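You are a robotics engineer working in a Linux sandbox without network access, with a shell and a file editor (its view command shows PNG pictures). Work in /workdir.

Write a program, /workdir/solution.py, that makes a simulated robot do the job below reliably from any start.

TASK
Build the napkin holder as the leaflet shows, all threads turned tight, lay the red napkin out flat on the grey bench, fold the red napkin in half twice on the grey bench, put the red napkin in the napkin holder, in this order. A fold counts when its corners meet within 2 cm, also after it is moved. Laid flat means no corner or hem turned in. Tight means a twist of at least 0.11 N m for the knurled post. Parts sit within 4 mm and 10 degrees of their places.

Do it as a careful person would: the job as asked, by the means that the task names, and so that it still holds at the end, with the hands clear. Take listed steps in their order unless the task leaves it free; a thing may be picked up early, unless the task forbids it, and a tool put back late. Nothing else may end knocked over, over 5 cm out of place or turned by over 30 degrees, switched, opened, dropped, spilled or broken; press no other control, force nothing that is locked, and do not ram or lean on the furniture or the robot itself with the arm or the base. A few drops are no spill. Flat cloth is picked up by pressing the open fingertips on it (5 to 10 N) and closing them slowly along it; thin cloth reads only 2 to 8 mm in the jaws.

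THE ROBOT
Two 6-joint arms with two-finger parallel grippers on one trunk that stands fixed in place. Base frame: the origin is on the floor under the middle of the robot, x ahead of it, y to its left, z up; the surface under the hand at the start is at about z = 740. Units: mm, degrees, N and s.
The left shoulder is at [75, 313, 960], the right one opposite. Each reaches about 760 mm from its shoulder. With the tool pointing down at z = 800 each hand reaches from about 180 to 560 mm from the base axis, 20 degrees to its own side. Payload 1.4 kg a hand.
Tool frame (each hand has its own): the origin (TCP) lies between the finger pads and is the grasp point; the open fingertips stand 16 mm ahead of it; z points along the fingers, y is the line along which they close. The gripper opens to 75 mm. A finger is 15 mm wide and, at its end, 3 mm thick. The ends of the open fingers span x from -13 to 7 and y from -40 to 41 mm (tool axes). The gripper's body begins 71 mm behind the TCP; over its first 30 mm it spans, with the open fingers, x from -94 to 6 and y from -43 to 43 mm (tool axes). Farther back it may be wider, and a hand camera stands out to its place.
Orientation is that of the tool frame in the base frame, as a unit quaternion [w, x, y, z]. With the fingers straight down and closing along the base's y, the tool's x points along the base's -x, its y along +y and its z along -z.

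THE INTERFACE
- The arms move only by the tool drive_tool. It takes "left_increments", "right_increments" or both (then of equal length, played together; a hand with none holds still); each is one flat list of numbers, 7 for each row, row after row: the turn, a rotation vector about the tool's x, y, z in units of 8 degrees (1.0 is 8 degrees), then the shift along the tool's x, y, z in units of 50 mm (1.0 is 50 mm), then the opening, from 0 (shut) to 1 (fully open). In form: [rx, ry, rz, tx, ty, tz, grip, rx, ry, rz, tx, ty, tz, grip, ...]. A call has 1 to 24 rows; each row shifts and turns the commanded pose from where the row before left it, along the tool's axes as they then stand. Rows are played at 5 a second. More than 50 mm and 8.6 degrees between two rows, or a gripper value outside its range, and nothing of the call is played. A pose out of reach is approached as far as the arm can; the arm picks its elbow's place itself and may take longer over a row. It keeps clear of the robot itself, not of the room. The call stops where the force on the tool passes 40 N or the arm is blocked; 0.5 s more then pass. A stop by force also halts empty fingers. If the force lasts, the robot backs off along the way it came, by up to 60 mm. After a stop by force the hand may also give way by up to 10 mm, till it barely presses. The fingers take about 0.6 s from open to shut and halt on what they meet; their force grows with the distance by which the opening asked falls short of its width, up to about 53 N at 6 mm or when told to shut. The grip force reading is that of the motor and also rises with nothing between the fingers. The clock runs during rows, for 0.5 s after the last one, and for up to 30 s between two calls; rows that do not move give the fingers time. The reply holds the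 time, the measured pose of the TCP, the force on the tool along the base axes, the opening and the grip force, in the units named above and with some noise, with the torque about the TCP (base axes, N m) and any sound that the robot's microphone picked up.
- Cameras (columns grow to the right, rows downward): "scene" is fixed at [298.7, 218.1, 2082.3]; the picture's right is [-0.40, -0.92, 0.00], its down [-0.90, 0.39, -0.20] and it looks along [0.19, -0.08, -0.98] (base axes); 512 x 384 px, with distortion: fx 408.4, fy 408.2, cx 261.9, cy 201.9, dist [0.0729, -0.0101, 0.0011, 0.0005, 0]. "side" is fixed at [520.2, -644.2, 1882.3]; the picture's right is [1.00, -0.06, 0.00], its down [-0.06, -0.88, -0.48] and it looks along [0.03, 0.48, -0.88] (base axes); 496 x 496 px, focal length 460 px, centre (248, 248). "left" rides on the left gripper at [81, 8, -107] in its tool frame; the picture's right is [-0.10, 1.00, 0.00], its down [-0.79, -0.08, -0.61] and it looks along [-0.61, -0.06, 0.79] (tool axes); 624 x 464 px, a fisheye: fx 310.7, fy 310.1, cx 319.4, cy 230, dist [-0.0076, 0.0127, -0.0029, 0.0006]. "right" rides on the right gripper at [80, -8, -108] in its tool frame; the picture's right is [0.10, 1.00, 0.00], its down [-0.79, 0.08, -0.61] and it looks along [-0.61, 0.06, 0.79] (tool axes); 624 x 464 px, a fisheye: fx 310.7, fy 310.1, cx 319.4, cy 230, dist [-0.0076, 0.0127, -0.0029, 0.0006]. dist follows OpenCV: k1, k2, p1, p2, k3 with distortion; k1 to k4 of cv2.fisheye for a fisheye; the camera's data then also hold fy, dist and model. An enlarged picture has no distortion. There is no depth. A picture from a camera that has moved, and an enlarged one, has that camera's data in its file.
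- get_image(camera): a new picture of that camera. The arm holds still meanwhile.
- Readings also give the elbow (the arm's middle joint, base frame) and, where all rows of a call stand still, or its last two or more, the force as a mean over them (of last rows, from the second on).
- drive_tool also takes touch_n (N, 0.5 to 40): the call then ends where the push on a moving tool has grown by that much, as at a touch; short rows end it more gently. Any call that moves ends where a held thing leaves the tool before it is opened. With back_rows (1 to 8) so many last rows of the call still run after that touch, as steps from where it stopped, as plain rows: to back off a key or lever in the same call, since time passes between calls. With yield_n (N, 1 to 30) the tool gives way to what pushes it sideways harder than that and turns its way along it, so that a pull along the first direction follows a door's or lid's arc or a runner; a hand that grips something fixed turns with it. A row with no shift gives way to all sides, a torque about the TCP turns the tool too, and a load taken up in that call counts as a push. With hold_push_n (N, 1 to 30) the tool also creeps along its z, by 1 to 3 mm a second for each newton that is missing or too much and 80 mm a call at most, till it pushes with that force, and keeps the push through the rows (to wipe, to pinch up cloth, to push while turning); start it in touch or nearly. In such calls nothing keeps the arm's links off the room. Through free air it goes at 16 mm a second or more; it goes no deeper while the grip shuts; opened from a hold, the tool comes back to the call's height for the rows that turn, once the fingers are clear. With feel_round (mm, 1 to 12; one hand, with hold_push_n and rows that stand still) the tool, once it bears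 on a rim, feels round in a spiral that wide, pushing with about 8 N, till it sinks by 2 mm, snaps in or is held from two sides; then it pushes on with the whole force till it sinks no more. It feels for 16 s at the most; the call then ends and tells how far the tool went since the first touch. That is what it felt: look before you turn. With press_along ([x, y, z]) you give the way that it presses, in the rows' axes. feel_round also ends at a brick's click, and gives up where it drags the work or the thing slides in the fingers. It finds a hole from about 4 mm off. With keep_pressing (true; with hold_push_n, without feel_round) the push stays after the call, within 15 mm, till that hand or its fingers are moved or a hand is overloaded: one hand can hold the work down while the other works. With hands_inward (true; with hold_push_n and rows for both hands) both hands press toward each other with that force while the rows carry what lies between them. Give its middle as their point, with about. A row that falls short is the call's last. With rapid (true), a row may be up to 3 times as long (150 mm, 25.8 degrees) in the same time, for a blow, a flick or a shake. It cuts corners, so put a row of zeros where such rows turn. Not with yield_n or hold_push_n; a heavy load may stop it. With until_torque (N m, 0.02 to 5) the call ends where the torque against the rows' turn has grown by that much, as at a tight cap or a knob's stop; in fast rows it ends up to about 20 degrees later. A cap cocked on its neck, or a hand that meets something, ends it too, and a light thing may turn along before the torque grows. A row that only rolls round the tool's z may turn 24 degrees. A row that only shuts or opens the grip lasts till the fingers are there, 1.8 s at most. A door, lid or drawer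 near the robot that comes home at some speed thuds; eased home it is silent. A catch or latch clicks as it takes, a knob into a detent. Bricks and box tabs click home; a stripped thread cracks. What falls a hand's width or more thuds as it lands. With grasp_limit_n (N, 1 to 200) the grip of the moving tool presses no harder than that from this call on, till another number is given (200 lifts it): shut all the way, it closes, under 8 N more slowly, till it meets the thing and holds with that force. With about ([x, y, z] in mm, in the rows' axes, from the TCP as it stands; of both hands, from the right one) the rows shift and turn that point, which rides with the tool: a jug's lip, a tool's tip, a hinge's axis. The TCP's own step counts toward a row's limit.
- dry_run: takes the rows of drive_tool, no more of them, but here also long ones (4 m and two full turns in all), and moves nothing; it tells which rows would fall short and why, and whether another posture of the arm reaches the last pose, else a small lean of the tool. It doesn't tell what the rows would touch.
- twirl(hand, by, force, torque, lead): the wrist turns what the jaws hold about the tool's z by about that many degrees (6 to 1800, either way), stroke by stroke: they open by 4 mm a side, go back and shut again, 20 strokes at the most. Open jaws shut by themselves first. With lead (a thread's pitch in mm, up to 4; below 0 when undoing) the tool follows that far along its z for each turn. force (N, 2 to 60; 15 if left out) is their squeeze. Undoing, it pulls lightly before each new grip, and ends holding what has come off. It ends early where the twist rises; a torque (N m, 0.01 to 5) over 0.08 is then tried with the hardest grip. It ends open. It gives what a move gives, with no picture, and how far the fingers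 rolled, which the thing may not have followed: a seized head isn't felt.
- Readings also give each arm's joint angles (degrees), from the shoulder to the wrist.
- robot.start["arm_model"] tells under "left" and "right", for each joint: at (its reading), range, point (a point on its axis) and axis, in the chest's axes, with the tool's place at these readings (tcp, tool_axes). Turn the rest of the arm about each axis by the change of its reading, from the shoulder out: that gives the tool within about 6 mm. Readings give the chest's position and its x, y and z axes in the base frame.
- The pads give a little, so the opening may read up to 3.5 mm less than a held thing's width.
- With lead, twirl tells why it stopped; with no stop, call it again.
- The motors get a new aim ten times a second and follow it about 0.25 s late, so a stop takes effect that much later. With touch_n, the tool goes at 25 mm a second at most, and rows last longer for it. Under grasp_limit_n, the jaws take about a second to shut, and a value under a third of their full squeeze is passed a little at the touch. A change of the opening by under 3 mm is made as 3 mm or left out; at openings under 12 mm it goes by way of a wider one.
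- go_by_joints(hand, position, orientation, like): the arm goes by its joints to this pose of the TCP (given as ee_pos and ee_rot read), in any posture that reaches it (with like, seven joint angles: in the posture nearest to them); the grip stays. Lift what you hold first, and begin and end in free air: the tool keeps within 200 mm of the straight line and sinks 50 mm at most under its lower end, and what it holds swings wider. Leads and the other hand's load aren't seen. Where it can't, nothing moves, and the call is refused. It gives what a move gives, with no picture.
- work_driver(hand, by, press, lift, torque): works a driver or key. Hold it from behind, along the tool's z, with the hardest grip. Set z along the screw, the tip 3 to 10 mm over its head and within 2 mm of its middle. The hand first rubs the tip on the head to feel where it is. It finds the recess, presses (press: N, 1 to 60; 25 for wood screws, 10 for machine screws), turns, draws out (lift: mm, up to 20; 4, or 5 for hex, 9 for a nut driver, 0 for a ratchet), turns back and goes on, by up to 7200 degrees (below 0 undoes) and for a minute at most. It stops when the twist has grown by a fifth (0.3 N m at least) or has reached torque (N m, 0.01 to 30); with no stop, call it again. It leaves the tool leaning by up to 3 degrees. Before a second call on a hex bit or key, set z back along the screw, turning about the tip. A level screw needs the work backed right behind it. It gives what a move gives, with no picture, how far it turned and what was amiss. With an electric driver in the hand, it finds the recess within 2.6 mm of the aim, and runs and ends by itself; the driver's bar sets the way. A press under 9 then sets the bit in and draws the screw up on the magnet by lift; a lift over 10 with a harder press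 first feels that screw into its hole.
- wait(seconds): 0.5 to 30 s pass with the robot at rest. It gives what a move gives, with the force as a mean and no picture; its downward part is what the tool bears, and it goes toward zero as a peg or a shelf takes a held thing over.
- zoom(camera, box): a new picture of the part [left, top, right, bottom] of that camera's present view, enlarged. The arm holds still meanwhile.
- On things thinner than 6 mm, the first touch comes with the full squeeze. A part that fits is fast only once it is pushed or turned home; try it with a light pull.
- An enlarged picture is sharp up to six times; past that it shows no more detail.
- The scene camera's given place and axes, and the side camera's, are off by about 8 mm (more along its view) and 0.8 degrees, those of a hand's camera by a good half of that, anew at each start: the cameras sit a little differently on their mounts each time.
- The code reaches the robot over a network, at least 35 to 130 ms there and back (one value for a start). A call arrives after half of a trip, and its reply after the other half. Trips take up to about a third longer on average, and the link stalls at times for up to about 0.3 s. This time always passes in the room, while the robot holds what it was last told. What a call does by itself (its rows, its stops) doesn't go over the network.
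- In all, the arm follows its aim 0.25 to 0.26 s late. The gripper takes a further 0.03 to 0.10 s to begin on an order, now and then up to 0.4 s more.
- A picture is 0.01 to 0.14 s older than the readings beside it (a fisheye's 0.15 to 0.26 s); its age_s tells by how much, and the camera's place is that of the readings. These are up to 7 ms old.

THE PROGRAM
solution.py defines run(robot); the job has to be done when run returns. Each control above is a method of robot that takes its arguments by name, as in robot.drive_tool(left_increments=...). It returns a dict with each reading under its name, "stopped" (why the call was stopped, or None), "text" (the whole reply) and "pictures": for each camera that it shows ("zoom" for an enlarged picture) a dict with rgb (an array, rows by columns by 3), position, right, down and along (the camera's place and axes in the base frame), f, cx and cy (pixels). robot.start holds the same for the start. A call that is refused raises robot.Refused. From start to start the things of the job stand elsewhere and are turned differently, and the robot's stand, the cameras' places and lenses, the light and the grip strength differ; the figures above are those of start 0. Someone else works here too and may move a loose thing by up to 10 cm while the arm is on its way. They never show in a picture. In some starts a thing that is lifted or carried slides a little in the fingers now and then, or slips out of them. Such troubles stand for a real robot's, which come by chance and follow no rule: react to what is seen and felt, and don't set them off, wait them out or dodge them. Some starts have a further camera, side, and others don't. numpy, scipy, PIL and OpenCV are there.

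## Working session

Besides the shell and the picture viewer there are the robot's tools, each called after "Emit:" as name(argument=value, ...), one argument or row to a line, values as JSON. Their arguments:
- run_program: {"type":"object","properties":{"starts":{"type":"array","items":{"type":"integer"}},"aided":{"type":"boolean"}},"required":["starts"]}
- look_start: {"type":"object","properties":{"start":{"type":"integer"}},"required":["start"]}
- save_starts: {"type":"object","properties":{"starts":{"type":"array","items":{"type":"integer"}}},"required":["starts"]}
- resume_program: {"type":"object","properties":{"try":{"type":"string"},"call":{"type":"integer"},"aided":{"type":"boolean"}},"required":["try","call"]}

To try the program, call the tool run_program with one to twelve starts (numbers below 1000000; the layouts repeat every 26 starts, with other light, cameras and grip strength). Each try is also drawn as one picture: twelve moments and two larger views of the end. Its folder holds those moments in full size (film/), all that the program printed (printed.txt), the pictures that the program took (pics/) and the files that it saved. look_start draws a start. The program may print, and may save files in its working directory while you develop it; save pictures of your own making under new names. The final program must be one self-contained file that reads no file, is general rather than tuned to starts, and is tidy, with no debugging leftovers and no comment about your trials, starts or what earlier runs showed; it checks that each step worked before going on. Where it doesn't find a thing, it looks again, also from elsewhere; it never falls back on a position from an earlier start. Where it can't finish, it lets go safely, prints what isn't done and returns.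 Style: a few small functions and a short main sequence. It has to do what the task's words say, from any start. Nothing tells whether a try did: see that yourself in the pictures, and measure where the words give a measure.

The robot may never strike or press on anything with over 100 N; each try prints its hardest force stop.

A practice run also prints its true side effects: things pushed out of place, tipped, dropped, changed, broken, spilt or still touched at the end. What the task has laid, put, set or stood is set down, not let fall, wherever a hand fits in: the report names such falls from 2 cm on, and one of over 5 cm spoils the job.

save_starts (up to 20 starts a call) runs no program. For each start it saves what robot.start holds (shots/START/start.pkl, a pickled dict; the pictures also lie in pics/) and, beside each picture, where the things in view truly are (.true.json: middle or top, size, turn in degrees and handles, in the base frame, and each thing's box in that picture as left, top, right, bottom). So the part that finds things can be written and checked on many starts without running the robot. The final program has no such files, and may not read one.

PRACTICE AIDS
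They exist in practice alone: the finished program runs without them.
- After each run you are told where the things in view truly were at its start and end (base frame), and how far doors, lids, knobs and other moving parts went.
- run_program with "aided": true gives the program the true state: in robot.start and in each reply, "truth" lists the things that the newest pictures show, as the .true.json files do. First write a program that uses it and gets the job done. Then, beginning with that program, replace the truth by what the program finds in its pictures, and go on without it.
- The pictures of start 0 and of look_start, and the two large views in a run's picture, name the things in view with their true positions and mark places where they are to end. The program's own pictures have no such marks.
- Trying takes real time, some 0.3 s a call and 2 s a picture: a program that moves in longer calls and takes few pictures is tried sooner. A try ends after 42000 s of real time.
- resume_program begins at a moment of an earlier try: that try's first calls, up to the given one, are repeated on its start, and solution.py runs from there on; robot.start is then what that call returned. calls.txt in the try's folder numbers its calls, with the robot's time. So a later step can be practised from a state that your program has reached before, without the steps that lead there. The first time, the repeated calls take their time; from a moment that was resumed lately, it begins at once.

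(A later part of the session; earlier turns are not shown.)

View /workdir/a.png

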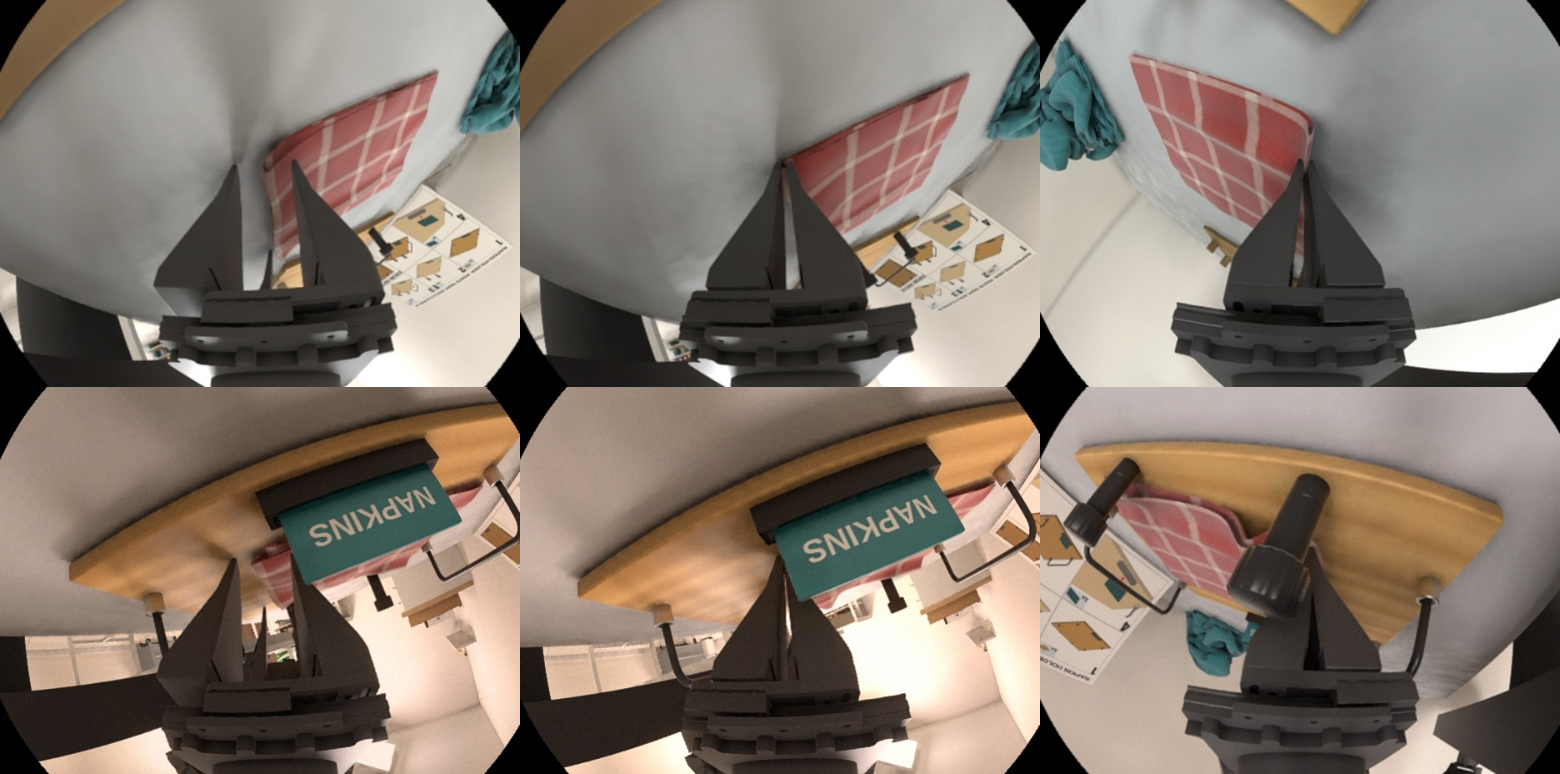

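```bash
cd /workdir; ./py - <<'E'
import re,glob
for d in sorted(glob.glob('/workdir/runs/16[8]_start*')+glob.glob('/workdir/runs/170_start*')):
    L=open(d+'/log.txt').read().split('\n')
    for i,l in enumerate(L):
        if l.startswith('   floors'):
            kind=[x for x in L[:i] if x.startswith('STORY')][-1][6:]
            fr=[x for x in L[:i] if x.startswith('ST from')][-1]; pl=re.findall(r'\[([^\]]*)\]',fr)[0].replace('.','')
            seen=[re.sub(r'\s+',' ',x[8:]) for x in L[i-2:i] if 'seen' in x]; seen=[re.search(r'\[.*\] [-\d.]{4}',s)[0] for s in seen]
            sc=[x for x in L[i:i+6] if x.startswith('   scooped')]
            if not sc: continue
            f=[[float(v) for v in a.split(',')] for a in re.findall(r'array\(\[([^\]]*)\]',l)]
            g=[[float(v) for v in a.split(',')] for a in re.findall(r'array\(\[([^\]]*)\]',sc[0])]
            w=re.search(r'\[([\d.]+), ([\d.]+)\]',sc[0]); nx=[x for x in L[i:] if x.startswith('STORY')][0][6:16]
            print(d[-12:].split('_start')[-1].ljust(3),kind.ljust(6),' '.join(pl.split()).ljust(12),'L x%3.0f z%3.0f F%2.0f>x%3.0f F%2.0f'%(f[0][0],f[0][2],f[1][2],g[0][0],g[1][2]),'R x%3.0f z%3.0f F%2.0f>x%3.0f F%2.0f'%(f[2][0],f[2][2],f[3][2],g[2][0],g[3][2]),w[1],w[2],'FAIL' if 'pinch' in nx else '    ',*seen)
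E
```

```text
210 STOW   324 141 742  L x -2 z  1 F14>x -4 F 1 R x -1 z  4 F11>x -2 F 1 14.2 2.5      [ 1 -2] 0.91 [8 8] 0.89
210 STOW15 343 -176 754 L x -3 z  2 F 5>x  4 F 3 R x -1 z  1 F 8>x 14 F 6 0.0 2.0 FAIL [ -7 -14] 0.58 [-5 1] 0.74
210 STOW20 350 -182 754 L x -2 z  2 F 6>x  4 F 3 R x -1 z  1 F 9>x  4 F 3 0.0 2.2 FAIL [ -6 -10] 0.73 [ 18 -14] 0.65
210 STOW20 350 -184 754 L x -2 z  2 F 7>x  5 F 3 R x -1 z  1 F10>x  3 F 3 0.0 2.2 FAIL [ -5 -10] 0.74 [ 18 -13] 0.67
211 STOW20 324 9 742    L x -1 z  1 F 8>x -0 F 4 R x  0 z  4 F10>x  5 F 4 1.9 4.9      [11 -6] 0.84 [6 4] 0.91
211 STOW20 388 -256 754 L x  0 z  3 F 7>x  5 F 5 R x -2 z  2 F 8>x  7 F 4 2.3 2.3      [-2 0] 0.55 [ 3 -1] 0.99
211 STOW20 388 -252 754 L x -2 z  3 F 7>x  9 F 5 R x -1 z  2 F 8>x  5 F 3 4.9 1.9      [18 -2] 0.75 [ 3 -1] 0.99
211 STOW20 383 -250 754 L x  0 z  3 F 7>x 13 F 5 R x  0 z  2 F 7>x  6 F 4 2.7 2.3      [ 15 -11] 0.75 [ 2 -1] 0.98
62  R      332 23 742   L x -3 z -1 F10>x  1 F 8 R x -1 z  2 F14>x  9 F 5 1.8 3.1      [ 4 -1] 0.92 [ 8 13] 0.83
67  R      334 11 742   L x -1 z  1 F 9>x 16 F 6 R x -1 z  2 F10>x  8 F 5 1.9 2.2      [ 6 -2] 0.93 [10 10] 0.78
67  STOW   340 12 742   L x -0 z  1 F 8>x  4 F 7 R x -2 z  2 F 8>x  2 F 4 2.4 2.4      [ 8 -1] 0.91 [9 2] 0.89
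67  STOW20 365 -256 754 L x  0 z  2 F 6>x 15 F 5 R x -2 z -0 F 7>x  5 F 3 1.7 2.2      [18 -3] 0.74 [ 6 -1] 0.98
67  STOW20 364 -254 754 L x  0 z  4 F 5>x  7 F 3 R x -1 z  0 F 7>x  4 F 5 0.0 2.4 FAIL [18 -3] 0.75 [5 1] 0.97
67  STOW20 362 -257 754 L x  1 z  2 F 8>x  6 F 5 R x -1 z  0 F 8>x  6 F 4 0.0 2.4 FAIL [18 -2] 0.49 [ 4 -1] 0.97
67  STOW20 365 -258 754 L x -0 z  2 F 7>x  7 F 4 R x -2 z  0 F 6>x  4 F 3 0.0 2.4 FAIL [18 -6] 0.68 [ 4 -1] 0.97
72  STOW20 324 -14 742  L x -2 z  0 F 8>x  4 F 5 R x -1 z  3 F 6>x  2 F 2 3.1 2.4      [ 7 -10] 0.83 [1 3] 0.91
72  STOW   362 -283 754 L x -1 z  5 F 5>x 10 F 5 R x -3 z  1 F10>x  2 F 3 4.6 0.0 FAIL [ 9 -8] 0.85 [0 3] 0.79
72  STOW20 373 -278 754 L x  1 z  4 F 5>x 11 F 4 R x -0 z  1 F 8>x 12 F 3 3.1 1.7      [ 9 -10] 0.86 [-1 11] 0.94
73  STOW   305 -8 742   L x -2 z  0 F11>x 11 F 5 R x -3 z -0 F 7>x  6 F 5 2.2 2.2      [ 7 -3] 0.90 [9 8] 0.87
73  STOW15 328 -255 754 L x -1 z  1 F 6>x 12 F 2 R x -2 z -1 F 5>x  6 F 3 2.2 2.2      [18 -3] 0.54 [7 5] 0.84
73  STOW15 322 -256 754 L x -0 z  0 F 7>x  9 F 4 R x -2 z -1 F 9>x  8 F 5 2.2 2.2      [ 1 -2] 0.57 [ 6 -1] 0.98
73  STOW15 322 -255 754 L x -1 z  0 F 6>x  8 F 4 R x -2 z -2 F 9>x  5 F 5 1.9 2.2      [-1 -3] 0.56 [6 0] 0.98
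73  STOW11 317 -256 754 L x  0 z  1 F 6>x 10 F 5 R x -0 z -1 F 4>x  7 F 5 2.2 4.1      [ 1 -2] 0.61 [ 6 -1] 0.98
74  STOW   319 141 742  L x -1 z  1 F12>x 14 F 5 R x  0 z  2 F 5>x  8 F 4 2.0 2.4      [ 3 -2] 0.93 [4 2] 0.88
74  STOW15 367 -147 754 L x  0 z -0 F 5>x  7 F 5 R x -1 z -1 F 8>x  9 F 4 3.2 2.0      [ -9 -12] 0.63 [-4 3] 0.74
75  STOW   326 93 742   L x -4 z -1 F 8>x  4 F 4 R x  1 z  2 F 4>x -4 F 2 1.8 2.1      [ 8 -1] 0.93 [3 1] 0.85
75  STOW15 355 -207 754 L x -2 z  0 F 8>x  8 F 3 R x -2 z  1 F 6>x 17 F 7 2.1 1.5      [-1 -8] 0.74 [-1 -3] 0.72
75  STOW20 352 -211 754 L x  0 z  0 F 6>x  7 F 4 R x -1 z  0 F11>x  7 F 3 2.1 2.1      [ 4 -2] 0.86 [18 -8] 0.70
75  STOW11 345 -205 754 L x -2 z  0 F 6>x 10 F 5 R x -1 z  1 F14>x  6 F 4 3.3 2.4      [ 1 -6] 0.79 [-2 -4] 0.72
167 STOW   337 92 742   L x  0 z  2 F11>x  4 F 2 R x -0 z  6 F11>x  0 F 9 2.6 6.0      [ 8 -4] 0.90 [7 4] 0.90
167 STOW11 402 -184 754 L x -2 z  0 F 5>x  6 F 5 R x -0 z  3 F 9>x  6 F 4 5.5 10.9      [-2 -6] 0.94 [8 1] 0.84
167 STOW   390 -190 754 L x  3 z  0 F 8>x  7 F 5 R x  1 z  5 F 8>x  4 F 3 1.8 4.9      [ 1 -5] 0.85 [3 5] 0.81
167 STOW   397 -190 754 L x  6 z  4 F 8>x  7 F 3 R x -6 z  4 F25>x  6 F 4 2.6 2.3      [ 4 -7] 0.89 [6 3] 0.83
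60  STOW   322 132 742  L x -3 z  4 F16>x  5 F 4 R x -1 z  4 F10>x -2 F 8 2.4 2.4      [ 6 -6] 0.93 [9 0] 0.88
60  STOW15 322 -171 754 L x -0 z  2 F 9>x  4 F 5 R x  1 z  2 F 9>x  7 F 2 6.2 3.0      [ 2 -6] 0.92 [5 1] 0.89
69  R      324 168 742  L x -1 z  2 F 5>x  3 F 3 R x -1 z  0 F 9>x  6 F 6 2.2 1.7      [ 2 -4] 0.92 [10 2] 0.84
84  STOW   353 33 742   L x -1 z  1 F 9>x-11 F18 R x -3 z  1 F 6>x  3 F 4 1.8 2.4      [ 3 -3] 0.91 [9 7] 0.88
84  STOW15 340 -234 754 L x -1 z  1 F 4>x  7 F 4 R x -4 z -1 F 9>x  4 F 4 1.4 0.0 FAIL [-18 -8] 0.06 [-1 -7] 0.70
84  STOW15 342 -232 754 L x  0 z  0 F 7>x  8 F 3 R x -4 z -1 F10>x  3 F 5 0.0 0.0 FAIL [-18 15] -0.0 [-2 -1] 0.72
84  STOW15 342 -232 754 L x -2 z  0 F 8>x  7 F 4 R x -4 z -1 F 6>x  1 F 2 0.0 0.0 FAIL [-18 11] 0.00 [-3 -3] 0.71
84  STOW11 341 -232 754 L x  1 z  0 F 4>x 10 F 3 R x -6 z -1 F 9>x  2 F 1 0.0 0.0 FAIL [-18 11] -0.0 [-4 -3] 0.70
84  STOW15 342 -231 754 L x  0 z  0 F 6>x  7 F 5 R x -0 z -1 F 8>x  7 F 4 0.0 3.8 FAIL [-18 14] -0.0 [4 0] 0.95
84  STOW15 342 -236 754 L x  1 z  1 F 4>x  8 F 3 R x -3 z -1 F11>x  2 F 2 0.0 0.0 FAIL [-18 12] 0.02 [-3 -4] 0.69
88  STOW20 332 21 742   L x -1 z  0 F 6>x  8 F 3 R x -1 z  1 F 9>x  3 F 4 1.8 2.4      [ 0 -3] 0.89 [1 4] 0.92
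88  STOW   358 -282 754 L x  1 z  2 F 6>x 14 F 6 R x -3 z -0 F 5>x  2 F 3 2.4 2.4      [ 3 -5] 0.82 [ 3 -1] 0.92
88  STOW   360 -279 754 L x -1 z  2 F 8>x  6 F 5 R x -0 z -0 F 6>x  4 F 5 2.4 2.4      [ 2 -4] 0.83 [ 2 -2] 0.91
88  STOW   362 -278 754 L x -1 z  1 F 7>x  8 F 5 R x -2 z -0 F 7>x 11 F 7 2.4 2.4      [ 3 -3] 0.82 [ 4 -1] 0.93
91  STOW   333 69 742   L x -4 z  0 F 8>x  5 F 7 R x -2 z  2 F10>x  4 F 5 2.1 2.1      [ 3 -2] 0.93 [2 3] 0.89
91  STOW11 286 -184 754 L x -0 z  1 F 6>x  6 F 5 R x  1 z  2 F15>x  7 F 3 4.5 2.4      [-3 -6] 0.90 [3 1] 0.84
92  STOW   321 122 742  L x -3 z  1 F10>x  6 F 5 R x  1 z  2 F 7>x  2 F 3 2.3 2.1      [ 8 -4] 0.93 [6 3] 0.87
92  STOW   332 -127 754 L x -2 z  2 F 8>x  4 F 6 R x  0 z  1 F 9>x  3 F 5 2.3 2.1      [ 4 -8] 0.86 [ 6 -2] 0.84
92  STOW   328 -130 754 L x -0 z  1 F 9>x  6 F 5 R x -2 z  1 F 8>x  2 F 4 2.7 2.3      [ 4 -7] 0.86 [ 6 -1] 0.83
92  STOW   327 -127 754 L x -0 z  1 F 8>x  4 F 4 R x  1 z  1 F12>x  4 F 4 2.5 2.3      [ 4 -6] 0.86 [ 6 -1] 0.83
97  STOW   317 140 742  L x -5 z -1 F10>x-15 F 3 R x -1 z  2 F 8>x -1 F-0 3.9 2.3 FAIL [ 9 -1] 0.93 [ 8 18] 0.85
97  STOW   298 135 742  L x -4 z -1 F 6>x-19 F 4 R x -2 z  2 F 7>x -2 F-0 6.9 2.3 FAIL [ 7 -5] 0.94 [18 -5] 0.83
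97  STOW20 281 128 742  L x -3 z -0 F10>x-18 F28 R x -1 z  1 F11>x  6 F 4 0.0 3.7 FAIL [ 4 -4] 0.96 [13 -2] 0.84
97  STOW   284 126 742  L x -1 z  0 F 3>x  1 F 1 R x -1 z  2 F12>x  8 F 5 0.0 2.1 FAIL [ 4 -3] 0.97 [ 9 -5] 0.85
97  STOW   284 127 742  L x -4 z  0 F 5>x -2 F 2 R x -1 z  2 F10>x  9 F 5 0.0 2.3 FAIL [ 4 -3] 0.98 [12 -6] 0.84
97  STOW20 289 128 742  L x -1 z  0 F 8>x-17 F28 R x -1 z  2 F 6>x  6 F 4 0.0 2.3 FAIL [ 4 -2] 0.96 [8 3] 0.83
97  STOW   318 110 742  L x -4 z -1 F 7>x  8 F 4 R x -0 z  2 F 8>x  2 F 4 1.6 2.3      [10 0] 0.91 [11 2] 0.87
```

```bash
cd /workdir; grep -c "pop" runs/170_start*/log.txt | tr '\n' ' '; echo; for s in 79 60 91 92 88 97 167 84; do echo "== $s"; awk '/BUILT/{f=1} f' runs/170_start$s/log.txt | grep "^   drag \|askew\|heard\|sighted" | cut -c1-120 | sed 's/  */ /g; s/\([0-9]\)\.[0-9][0-9]*/\1/g' | tr '\n' ';' | cut -c1-700; echo; done
```

```text
runs/170_start167/log.txt:3 runs/170_start60/log.txt:0 runs/170_start69/log.txt:0 runs/170_start76/log.txt:0 runs/170_start79/log.txt:5 runs/170_start82/log.txt:3 runs/170_start84/log.txt:1 runs/170_start88/log.txt:0 runs/170_start91/log.txt:0 runs/170_start92/log.txt:0 runs/170_start97/log.txt:0 runs/170_start98/log.txt:0 
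== 79
 drag [-131. 89. 29] [ 529 -345 740. ] 130 [ 414 -183 740. ] 89; askew 2 2 [11 -9 -0]; [817 heard] pop, pop; [818 heard] snap; askew 4 -1 [ 4 -7 -0]; askew 6 -1 [ 0 -7 -2]; [824 heard] pop; askew 8 -2 [ 5 -5 -1]; [826 heard] snap; askew 10 -3 [ 3 -5 0]; askew 12 -4 [ 3 -4 -1]; [832 heard] pop; askew 14 -4 [ 3. -4 -2]; askew 16 -5 [ 2 -5 -3]; askew 18 -5 [ 2 -3 -2. ]; askew 20 -5 [ 1 -2 -2]; sighted [ 424 -185 740. ] 84; [864 heard] snap; [927 heard] pop; [1083 heard] snap; drag [-131. 81. 32.] [ 422 -208 740. ] 84 [ 392 -287 740. ] 90; askew 2 1 [-0 6 2. ]; askew 4 6 [0 6. 0]; askew 6 7 [-1 7 1]; sighted [ 373 -279 740. ] 98;

== 60
 drag [131. 81. 32.] [ 481 -307. 740. ] 63 [ 389 -180. 740. ] 80; askew 2 -1 [ 4 -3 1]; askew 4 -0 [ 3 -7 0]; askew 6 0 [ 2. -7 7. ]; askew 8 -0 [ 5 -2 -0]; askew 10 -0 [ 3. -7 3]; askew 12 -0 [ 5 -4. 2]; sighted [ 389 -182 740. ] 79;

== 91
 drag [131. 81. 32.] [ 453 -362 740. ] 101 [ 388 -192 740. ] 87; askew 2 -1 [ 1 -6. 1]; askew 4 -5 [ 5. -4 0]; askew 6 -7 [ 4 -2 -0]; askew 8 -8 [ 5 -4 -0]; askew 10 -9 [ 4 -1 0]; askew 12 -10 [-3. -8. -2]; askew 14 -11 [-1 -7. 1]; sighted [ 358. -202 740. ] 76;

== 92
 drag [131. 81. 32.] [ 369 -299 740. ] -120 [ 409 -153 740. ] -101; askew 2 -1 [ 1 -8 -0]; askew 4 -0 [ 0 -5 0]; askew 6 -2 [-7 -4. -0]; askew 8 -2 [-9 -3. 1]; askew 10 -1 [ 6 -4 -3]; askew 12 -1 [-5 -2 -1]; sighted [ 416 -150. 740. ] -102;

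== 88
 drag [-131. 76 31] [ 381 -353 740. ] -91 [ 418 -244 740. ] -84; sighted [ 449 -251 740. ] -72;

== 97
 drag [-131. 81. 32.] [ 394 -257 740. ] 2 [ 423 -185 740. ] -19; askew 2 3 [-1 -3 1]; askew 4 0 [-4 -5 -0]; askew 6 -0 [-1 -6 -0]; askew 8 -1 [-6 -9 -0]; askew 10 -1 [-2 -4 -1]; sighted [ 420 -186 740. ] -20; drag [-131. -81. 32.] [ 420 -186 740. ] -20 [ 312 -294 740. ] -1; askew 2 -3 [2 2 1]; askew 4 -2 [8 2 0]; askew 6 -4 [ 5 5 -0]; askew 8 -5 [4 3 0]; askew 10 -6 [ 4 4 -0]; askew 12 -7 [3 3 0. ]; sighted [ 369 -245 740. ] -12; drag [-131. -81. 32.] [ 369 -245 740. ] -12 [ 345. -293 740. ] -2; askew 2 -3 [ 5 5 -1]; askew 4 -3 [ 2 3 -3]; askew 6 -2 [ 3 2 -5]; sighted [ 346 -295 740. ] -5; drag [131. 81. 32.] [ 346 -295 740. ] -5 [ 399 -187 740. ] 12; askew 2 -1 [-1 -5 2]; askew 4 -1 [-0 -4 

== 167
 drag [-131. 81. 32.] [ 458. -461 740. ] 102 [ 479 -221 740. ] 67; askew 2 2 [ 5 -10 2. ]; askew 4 1 [ 4 -10 2]; askew 6 0 [ 3 -9 2]; askew 8 -0 [ 4 -9 1]; askew 10 -1 [ 1 -8. 0. ]; askew 12 -3 [ 2 -6 -0]; askew 14 -5 [ 4 -5 0]; askew 16 -7 [ 1 -4 -1]; askew 18 -9 [ 6 -2 -6]; askew 20 -10 [ 4 -1 -5]; [1015 heard] pop; [1017 heard] snap; drag [131. 85 31] [ 495 -235 740. ] 59 [ 471 -218 740. ] 66; askew 2 -1 [7 1 0]; askew 4 -1 [ 7 -1 1]; sighted [ 476 -226 740. ] 64; drag [131. 81. 32.] [ 476 -226 740. ] 64 [ 459 -214 740. ] 69; askew 2 -1 [8 1. 0]; sighted [ 469. -220 740. ] 66;

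== 84
 drag [131. -81. 32.] [ 418 -383. 740. ] -173 [ 406. -260 740. ] 159; askew 2 1 [ 3 -0 0]; askew 4 1 [-1 -5 1]; askew 6 0 [ 5. -3 -1. ]; askew 8 0 [-3 -4 1. ]; askew 10 1 [ 1 -5 0]; askew 12 1 [-1 -7 -1]; drag [131. -81. 32.] [ 401 -257 740. ] 158 [ 464 -402 740. ] 175; askew 2 -1 [-1 6 0]; [1162 heard] pop, pop; [1163 heard] snap, snap; askew 4 -0 [-1 7 1]; askew 6 1 [-0 6 -3]; askew 8 5 [ 3 5 -2]; askew 10 5 [-5 2 -1]; askew 12 5 [-3 6 2]; sighted [ 468 -384 740. ] -176;
```

View /workdir/runs/170_start79/film.png

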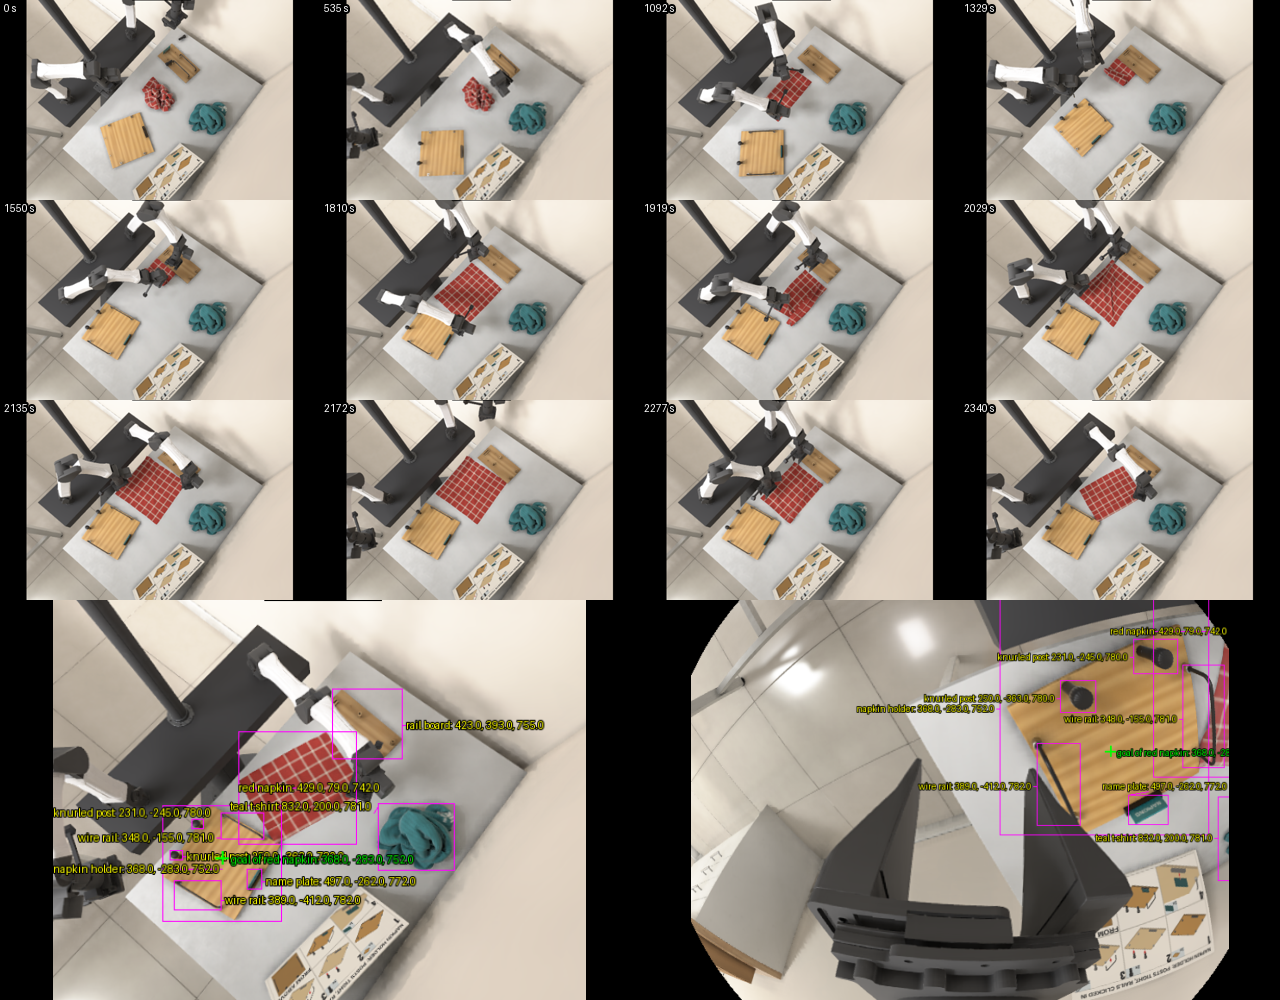

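```bash
cd /workdir; ./py - <<'E'
from sub import sub
sub('b_robot.py','''        self.heard = ""

''','''        self.heard, self.loose = "", 0

''')
sub('b_robot.py','''        self.reply = reply
        self.heard += reply.get("heard") or ""
''','''        self.reply, sounds = reply, reply.get("heard") or ""
        self.heard += sounds
        self.loose = max(0, self.loose + sounds.count("pop") - sounds.count("snap"))
''')
sub('f_assemble.py','''def click_in(room, part, seat):
    """Press a rail down, rocking it a little, till it snaps in."""
    hand = room.rig.right
    down = push_in(room, part, seat, 6.0)
''','''def press_home(room, part, seat, down):
    """Press the held rail down, rocking it a little, till it snaps in; tells whether it did."""
    hand = room.rig.right
''')
sub('f_assemble.py','''    if "snap" not in room.rig.heard:
        hand.follow(hand.line(down, 20)''','''    return "snap" in room.rig.heard


def click_in(room, part, seat):
    hand = room.rig.right
    down = push_in(room, part, seat, 6.0)
    if not press_home(room, part, seat, down):
        hand.follow(hand.line(down, 20)''')
sub('f_assemble.py','''def slot_in(room, part, seat):''','''def click_again(room, part):
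    """Take hold of a rail that stands in its sockets, and press it home."""
    hand, (numbers, merits) = room.rig.right, seating_grips(room, part)
    number = numbers[merits.argmax()]
    seat = part.seat @ part.kind.turns[seat_margins(room, part, part.kind.grips[[number]]).argmax()]
    park(room, room.rig.left)
    travel(room, hand, backed(room.holder @ seat @ part.kind.grips[number], LOOK_BACK), 40)
    part.pose, room.rig.heard = sight_holder(room, hand.picture(), reaches=WIDE_SEARCH)[0].value @ seat, ""
    close_on(room, hand, part, number, 24)
    down = hand.aim
    press_home(room, part, part.pose, down)
    hand.go(down, 20)
    release(room, hand)
    return True


def slot_in(room, part, seat):''')
sub('f_assemble.py','''def fit_part(room, part):
    persist(room, f"fit a {part.kind.name}", lambda: fit_step(room, part), lambda: find_again(room, part))


''','')
sub('f_assemble.py','''        fit_part(room, part)
''','''        persist(room, f"fit a {part.kind.name}", lambda: fit_step(room, part), lambda: find_again(room, part))


def secure_rails(room):
    """Press the rails home again, if one has been heard to pop loose."""
    for part in room.parts:
        if part.kind is RAIL and room.rig.loose:
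            persist(room, "click a rail in again", lambda: click_again(room, part), lambda: relocate_boards(room), 3)
    room.rig.loose = 0
''')
sub('i_napkin.py','''    """Drag the holder, keeping it clear of the napkin. A rail that is heard to come loose is fitted anew."""
    frame, size = cloth.rectangle()
    room.heap, room.rig.heard = [Block(frame, (*size / 2, 0), 30)], ""
    try:
        drag_holder(room, rating, rating(room, room.holder) + 0.05)
        if "pop" in room.rig.heard.rpartition("snap")[2]:
            rail = min((part for part in room.parts if part.kind is RAIL), key=lambda part: norm(part.middle - at(room.rig.right.pose)))
            rail.fast = False
            fit_part(room, rail)
''','''    """Drag the holder, keeping it clear of the napkin."""
    frame, size = cloth.rectangle()
    room.heap = [Block(frame, (*size / 2, 0), 30)]
    try:
        drag_holder(room, rating, rating(room, room.holder) + 0.05)
''')
sub('i_napkin.py','''        left = "clicking a rail in again"
        expect("pop" not in room.rig.heard.rpartition("snap")[2] and all(part.fast for part in room.parts), "it was heard to come loose")
''','')
sub('i_napkin.py','''    room.heap, room.rig.heard, folds = [], "", None''','''    room.heap, folds = [], None''')
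sub('i_napkin.py','''        nonlocal moves, drags
        cloth = find_napkin(room)''','''        nonlocal moves, drags
        secure_rails(room)
        cloth = find_napkin(room)''')
sub('f_assemble.py','''    """Drag the gripped holder through poses. The hand turns as the holder is seen to, or else a finger would lever a rail out."""''',
'''    """Drag the gripped holder through poses. The hand turns as the holder is seen to, so that no finger bears on a rail."""''')
sub('e_parts.py','''    """Note the napkin's heap and whatever else stands on the bench as obstacles."""''','''    """Note the napkin's heap and whatever else stands on the bench as obstacles. After mishaps the fingers may brush the heap."""''')
sub('e_parts.py','''heap_blocks(plan, napkin, 34)''','''heap_blocks(plan, napkin, 34 if room.mishaps < 2 else 0)''')
E
grep -n "class Block" -A16 src/a_geometry.py; grep -n "def find_boards" -A25 src/d_survey.py; python3 build.py tests/hooks.py tests/full0.py; grep -n "checkpoint\|pick\|Trying" runs/170_start76/log.txt | tail -32 | head -14; cd dev; cat > d76.py <<'E'
from fake import *
n=int(sys.argv[1])
room=setup('170_start76',n); part=room.parts[1]
print(room.mishaps,part.middle,[(b.centre.round(),b.half.round(),b.distance(part.middle).round()) for b in room.heap])
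for h in room.rig.hands: print(h.name,pick_margins(room,h,part)[0].max())
for b in room.heap: b.half=b.half*[1,1,0]-[0,0,30]
for h in room.rig.hands: print(h.name,pick_margins(room,h,part)[0].max())
E
../py d76.py $(grep -o "checkpoint fit a post: call [0-9]*" ../runs/170_start76/log.txt | tail -5 | head -1 | grep -o "[0-9]*$")
```

```text
98:def find_boards(room):
99-    """The poses of the holder and the parts board; the arms are moved where they hide them."""
100-    found = []
101-    for inward in (False, True):
102-        for hand in room.rig.hands:
103-            travel(room, hand, shift(240, 130 * hand.side, 990) @ turn(Z, -25 * hand.side) @ DOWN if inward else park_pose(room, hand))
104-        found.append(sight_boards(room))
105-        shares, places = zip(*(max(options, key=lambda option: option[0]) for options in zip(*found)))
106-        if min(shares) > 0.85:
107-            break
108-    return [place if share > 0.6 or before is None else before for share, place, before in zip(shares, places, (room.holder, room.board))]
109-
110-
111-def calibrate_mount(hand, views):
112-    """Find how the camera sits on the hand from the fingers' outlines."""
113-    mount = Unknown(hand.mount, 4.0, 0.3)
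114-    if fit([Sight(v, [mount], [], gripper(v.width, "dark")) for v in views], [mount], WIDE_SEARCH[1:]) < 0.5:
115-        raise Failed(f"the {hand.name} camera does not show the fingers")
116-    hand.mount = mount.value
117-
118-
119-class Calibration:
120-    """Joint offsets of both arms, the scene camera's pose and the boards' places, from sightings of the boards."""
121-
122-    def __init__(self, room):
123-        self.room, self.sightings = room, []
71:[checkpoint fit a post: call 239]
75:Trying again: a post slipped out of the left hand.
76:[checkpoint fit a post: call 242]
80:   pick left -inf None None
82:Trying again: no hand can get at a post.
83:[checkpoint fit a post: call 251]
87:   pick left -inf None None
89:Trying again: no hand can get at a post.
90:[checkpoint fit a post: call 260]
94:   pick left -inf None None
96:Trying again: no hand can get at a post.
97:[checkpoint fit a post: call 269]
101:   pick left -inf None None
103:Trying again: no hand can get at a post.
6 [385.42 293.86 750.85] [(array([428., 214., 740.]), array([ 52., 101.,   4.]), np.float64(-21.0))]
left -26.715525042404586
right -61.19048941722281
left 6.0
right -1.7741372284197041
```

```bash
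cd /workdir; ./py - <<'E'
from sub import sub
sub('d_survey.py','''    for inward in (False, True):
        for hand in room.rig.hands:
            travel(room, hand, shift(240, 130 * hand.side, 990) @ turn(Z, -25 * hand.side) @ DOWN if inward else park_pose(room, hand))
''','''    park(room, *room.rig.hands)
    for hands in ((), room.rig.hands):
        for hand in hands:
            travel(room, hand, shift(240, 130 * hand.side, 990) @ turn(Z, -25 * hand.side) @ DOWN)
''')
E
python3 build.py tests/hooks.py tests/full0.py; cd dev; cat > flatwhy.py <<'E'
from f2chk import *
for it in sys.argv[1:]:
    room,c,f=load(it); r,s,n=it.split('/'); v=kept(f'{r}_start{s}',n)
    T=[t for t in c.tips if t.true>0.2*0.5**6]; C=np.array([t.place for t in T])
    print(it,'open',v.truth[0]['lies_open'],'sh %.2f'%c.share,'true',[round(float(t.true),2) for t in T],'ang',[round(t.angle) for t in T],'side',[round(norm(b-a)) for a,b in zip(C,np.roll(C,1,0))],'bow',[round(c.bow(a,b)) for a,b in zip(C,np.roll(C,1,0))],'z',[round(p[2]-740) for p in v.truth[0]['own_corners']],[int(is_flat(c,l)) for l in (0,2,4,6)],c.share>.9 and round(plan_first_fold(room,c).cost,0))
E
../py flatwhy.py 170/82/n{05,06,08,15,16,17,22,26,35,37,38,39} 170/98/n{19,26,35,36} 170/79/n{24,25,26} 170/92/n{14,15,17,18} | cut -c1-200; ../py pick.py 170 6 260 82/n{05,06,07,08,12,15,16,17,18,22,26,35} 98/n{04,05,08,10,19,26} 79/n{15,19,22,26} 92/n{14,15}
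```

```text
170/82/n05 open 0.98 sh 0.99 true [0.55, 0.86, 0.85] ang [96, 95, 102] side [380, 526, 375] bow [5, 176, 4] z [1, 12, 5, 1] [0, 0, 0, 0] 0.0
170/82/n06 open 0.97 sh 0.99 true [0.95, 0.84, 0.85] ang [99, 97, 103] side [381, 523, 375] bow [5, 177, 6] z [1, 9, 5, 1] [0, 0, 0, 0] 0.0
170/82/n08 open 0.96 sh 0.98 true [0.95, 0.87, 0.84] ang [98, 95, 103] side [381, 520, 376] bow [5, 175, 6] z [1, 8, 5, 1] [0, 0, 0, 0] 0.0
170/82/n15 open 0.97 sh 0.98 true [0.93, 0.86, 0.77, 0.56] ang [104, 104, 99, 150] side [348, 380, 379, 378] bow [21, 5, 5, 21] z [1, 8, 1, 1] [0, 0, 0, 0] 0.0
170/82/n16 open 0.98 sh 0.99 true [0.91, 0.87, 0.77] ang [104, 103, 100] side [531, 380, 379] bow [177, 5, 5] z [1, 1, 1, 1] [0, 0, 0, 0] 0.0
170/82/n17 open 0.98 sh 0.99 true [0.92, 0.87, 0.73] ang [106, 103, 101] side [531, 380, 379] bow [177, 4, 4] z [1, 5, 1, 1] [0, 0, 0, 0] 0.0
170/82/n22 open 0.95 sh 0.96 true [0.91, 0.78, 0.74] ang [106, 103, 104] side [512, 372, 370] bow [173, 5, 5] z [1, 1, 1, 1] [0, 0, 0, 0] 0.0
170/82/n26 open 0.95 sh 0.96 true [0.73, 0.86, 0.67, 0.75] ang [95, 95, 101, 150] side [342, 517, 372, 525] bow [28, 172, 6, 172] z [1, 26, 4, 1] [0, 0, 0, 0] 0.0
170/82/n35 open 0.96 sh 0.97 true [0.8, 0.79] ang [101, 102] side [371, 371] bow [6, 6] z [1, 4, 1, 1] [0, 0, 0, 0] 4.0
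170/82/n37 open 0.95 sh 0.96 true [0.19, 0.4, 0.83, 0.85] ang [97, 121, 92, 103] side [380, 341, 372, 361] bow [4, 8, 9, 4] z [3, 2, 4, 1] [0, 0, 0, 0] 0.0
170/82/n38 open 0.98 sh 0.99 true [0.92, 0.8, 0.81, 0.79] ang [98, 123, 93, 107] side [379, 361, 373, 373] bow [6, 6, 6, 6] z [3, 1, 6, 1] [0, 0, 0, 0] 0.0
170/82/n39 open 0.98 sh 0.99 true [0.91, 0.78, 0.78, 0.79] ang [100, 100, 93, 107] side [380, 373, 372, 373] bow [6, 6, 6, 6] z [3, 1, 6, 1] [1, 1, 1, 1] 0.0
170/98/n19 open 0.95 sh 0.97 true [0.93, 0.92, 0.89, 0.85] ang [101, 100, 98, 100] side [383, 370, 370, 354] bow [5, 4, 6, 9] z [1, 5, 1, 1] [0, 0, 0, 1] 0.0
170/98/n26 open 0.97 sh 0.97 true [0.92, 0.79, 0.88] ang [101, 91, 103] side [528, 377, 379] bow [176, 4, 6] z [1, 5, 1, 4] [0, 0, 0, 0] 0.0
170/98/n35 open 0.95 sh 0.97 true [0.92, 0.88, 0.82, 0.43] ang [101, 105, 97, 99] side [369, 378, 376, 375] bow [27, 5, 5, 7] z [1, 1, 5, 1] [0, 0, 0, 0] 0.0
170/98/n36 open 0.95 sh 0.97 true [0.92, 0.89, 0.78, 0.45] ang [102, 105, 97, 100] side [371, 378, 375, 376] bow [27, 5, 5, 7] z [1, 1, 5, 1] [0, 0, 0, 0] 0.0
170/79/n24 open 0.96 sh 0.98 true [0.81, 0.86, 0.88, 0.01] ang [97, 99, 104, 104] side [382, 380, 380, 367] bow [8, 6, 4, 7] z [4, 1, 1, 6] [0, 0, 0, 1] 4.0
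170/79/n25 open 0.96 sh 0.98 true [0.84, 0.86, 0.89, 0.01] ang [97, 98, 104, 105] side [380, 378, 380, 366] bow [7, 5, 4, 6] z [4, 1, 1, 5] [0, 0, 0, 1] 4.0
170/79/n26 open 0.97 sh 0.99 true [0.87, 0.87, 0.74, 0.01] ang [96, 98, 107, 104] side [380, 379, 375, 371] bow [8, 5, 4, 6] z [4, 1, 1, 6] [0, 0, 0, 1] 4.0
170/92/n14 open 0.99 sh 1.00 true [0.86, 0.96, 0.89, 0.86] ang [135, 96, 102, 99] side [375, 370, 377, 374] bow [13, 13, 3, 3] z [1, 1, 1, 1] [0, 0, 0, 0] 4.0
170/92/n15 open 1.0 sh 1.00 true [0.65, 0.96, 0.89, 0.84] ang [135, 97, 103, 100] side [367, 373, 376, 374] bow [10, 10, 3, 4] z [1, 1, 1, 1] [0, 0, 0, 0] 4.0
170/92/n17 open 0.97 sh 0.98 true [0.69, 0.86, 0.91, 0.89, 0.67, 0.88] ang [95, 129, 128, 97, 100, 150] side [345, 345, 3, 379, 374, 524] bow [11, 10, 12, 12, 4, 177] z [4, 13, 1, 1] [0, 0, 0, 0] 4.0
170/92/n18 open 0.97 sh 0.98 true [0.18, 0.88, 0.88, 0.62] ang [94, 95, 98, 99] side [383, 351, 374, 372] bow [3, 5, 3, 3] z [4, 8, 1, 1] [0, 0, 0, 0] 4.0
```

View /workdir/a.png

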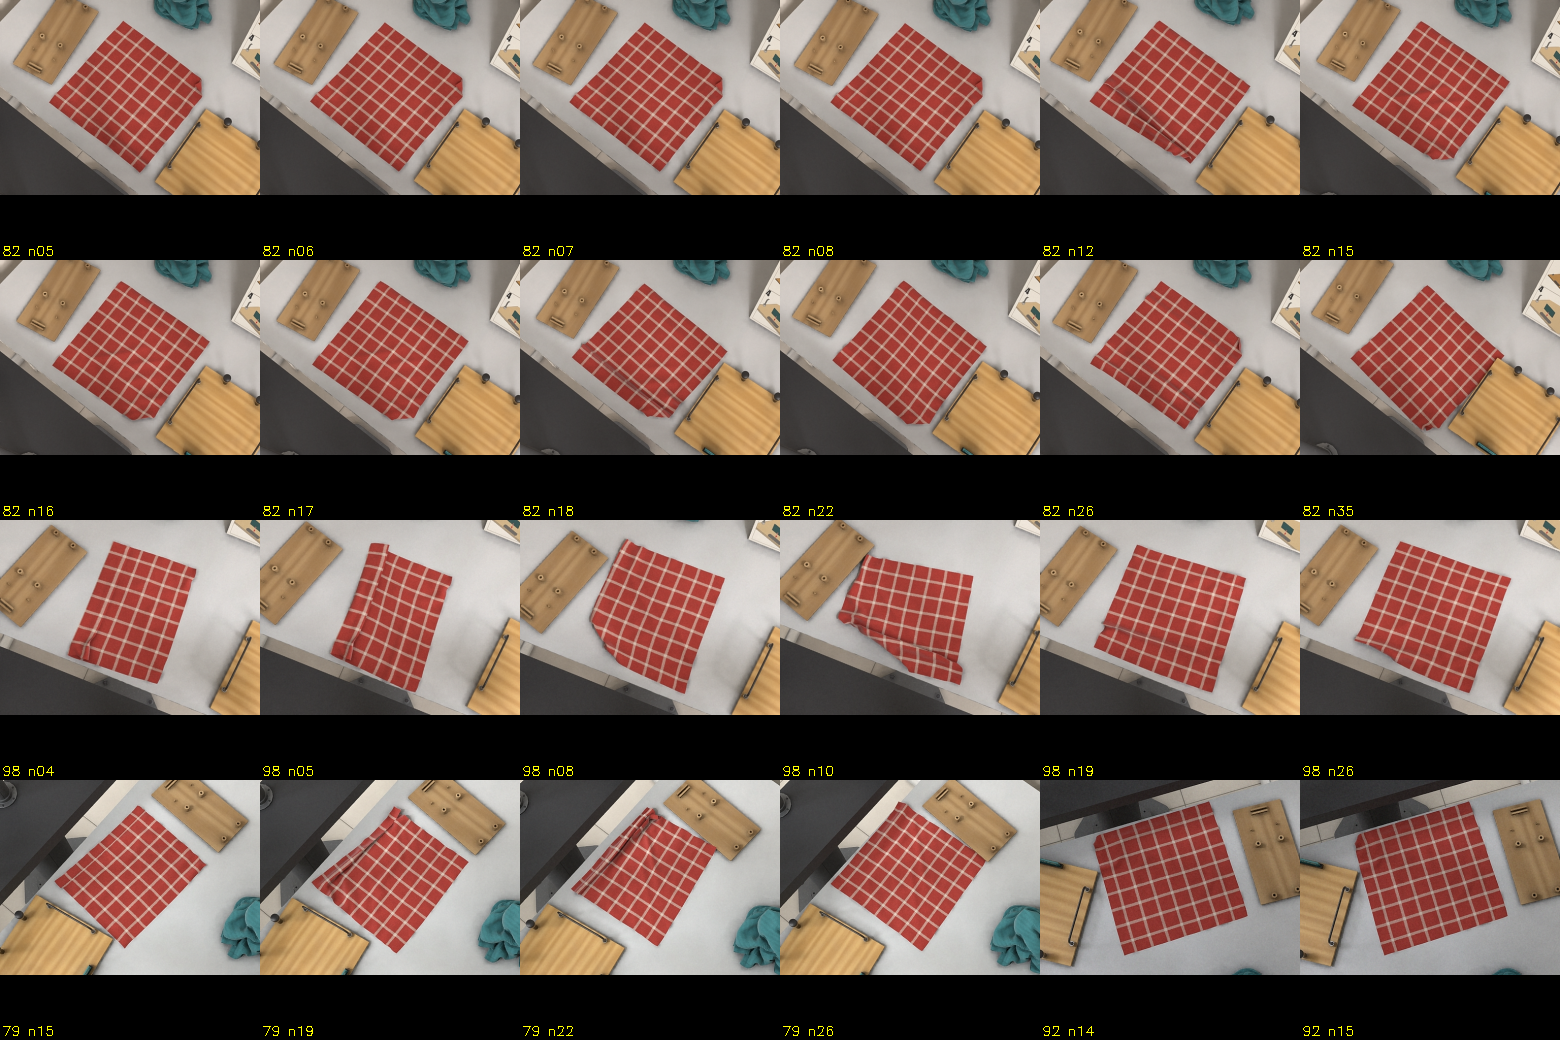

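```bash
cd /workdir; ./py - <<'E'
import re,glob
for d in sorted(glob.glob('/workdir/runs/168_start*')+glob.glob('/workdir/runs/170_start*')):
    t=open(d+'/log.txt').read(); last=None
    for m in re.finditer(r'STORY (\d+):[<(](\d+)[^\n]*\n   signs \[([^\]]*)\]',t):
        prev=[x for x in re.findall(r'STORY (\S+)',t[:m.start()])][-1]
        if prev[0] in 'FRS': print(d[-12:].split('/')[-1].ljust(13),m[1].rjust(2),prev.ljust(6),m[2].rjust(3),'|',' '.join('%4.0f'%float(v) for v in m[3].split()))
E
cd dev; ../py pick.py 170 4 390 69/n15 84/n09 84/n13 84/n30 79/n09 60/n11 91/n11 97/n29
```

```text
168_start210   8 F       14 |    9    7  -19   10    8   11   11
168_start210  10 STOW     7 |    6    6  -17    4    5   10    8
168_start211  11 F       16 |   19   -1    4    6   20    3   11
168_start211  15 STOW20  13 |   16    3   -7   14   12    8   13
168_start211  16 STOW20  13 |    8    6  -17   18    1   10    7
168_start211  17 STOW20  11 |   18    4  -11   22   20    5   14
168_start211  18 STOW20  17 |   17   12  -33   26   10   21   12
168_start62   16 F       36 |   22   20  -54   31   14   26   13
168_start62   17 R       35 |   29   28  -74   50    9   47   15
168_start67    8 F       14 |   16    8  -20   12   11   24    8
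168_start67    9 R       21 |   16   26  -68   27   15   36   11
168_start67   20 F       17 |   12    4  -12    8    9    5    9
168_start67   24 STOW     8 |    8    7  -20   12    2   18   17
168_start67   25 STOW20   4 |    7    4  -10    9   15   17   15
168_start72   14 F       47 |    8    3   -7    5    7   17   13
168_start72   18 STOW20  30 |   17   27  -72   45   21   25   36
168_start72   20 STOW20  26 |   71   57 -152  100   51  -29   82
168_start73    9 F       12 |   13    9  -24    5   10    8    8
168_start73   13 STOW     2 |   10    7  -19    1    4   22    9
168_start73   14 STOW15   1 |    9    7  -20    3   10   16   10
168_start73   15 STOW15   1 |   12    6  -15    4   12   12   11
168_start73   16 STOW15   4 |   13    4  -11    4   10   19   11
168_start73   17 STOW11   2 |   14    5  -13    5   13   18   11
168_start74   35 F       12 |   11    4   -9    7    8    4   13
168_start74   38 STOW     3 |    9    3   -9    1  -11   -7   12
168_start74   39 STOW15  19 |    6    4  -12    1   10    5   12
168_start75   21 F       10 |   14    4  -10    7   10   15   10
168_start75   23 STOW     9 |   13    3   -9    8    8   13   10
168_start75   24 STOW15   9 |   10    7  -19   11    7   16    9
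168_start75   25 STOW20   9 |    9    6  -16    5    6   15   10
168_start75   26 STOW11  10 |   12    4  -11    6   14    8   12
170_start167  14 F       13 |   11    3   -9    1   16   13    9    5
170_start167  18 STOW    10 |    7    7  -18    5    4   14   10    9
170_start167  19 STOW11  18 |   11   17  -46   11    6   35   10   12
170_start167  20 STOW    29 |   11   34  -91   28    7   54   12   30
170_start167  21 STOW    33 |   14   41 -108   37   12   60   23   39
170_start60    9 F       17 |   15    5  -13    3   11   11    7    2
170_start60   11 STOW    20 |   14    2   -5    0   10   16    6    8
170_start60   12 STOW15  16 |   13    4  -11    3    8    7    6    3
170_start69   15 F       15 |    3   19  -50   20    3   26    9    3
170_start69   16 R       20 |    5   26  -68   30    7   33   12   23
170_start79    8 F       13 |   14    8  -20    5   14   -1   11    5
170_start84    9 F       14 |   17    7  -19   12   13   20   10    4
170_start84   13 STOW    15 |   21    4  -12   20   20    3   12   13
170_start84   30 F       16 |   22    3   -8    8   32    6   11   12
170_start88   11 F       13 |    7    5  -14    8    5    7   12    3
170_start88   15 STOW20  13 |    7    7  -20    5    6    8   10    2
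170_start88   16 STOW    15 |    4   10  -27    6    6    2   10    2
170_start88   17 STOW    16 |    6    8  -20    6    3    6   12    4
170_start88   18 STOW    15 |    5    3   -8    2    2   15   11    8
170_start91    8 F       19 |    5    3   -8    5    5    7   11    2
170_start91   11 STOW    20 |    8    6  -17    9    0    1   13    2
170_start91   12 STOW11  15 |    3   10  -26    7    3    2   15    1
170_start92   24 F       12 |   15    4  -10    3   11    3    9    2
170_start92   26 STOW    13 |   13    4  -10    1    7    5    6    1
170_start92   27 STOW    14 |   12    6  -16    4    7    3    6    2
170_start92   28 STOW    13 |   13    5  -14    3    6    6    6    2
170_start92   29 STOW    13 |   12    4  -10    2    6    4    6    2
170_start97    9 F       14 |   14    2   -4    5    6    5    7    2
170_start97   27 F       19 |   17    5  -14    4   13   10   10    4
170_start97   29 STOW    12 |   14    7  -19    5   13   12    9   17
```

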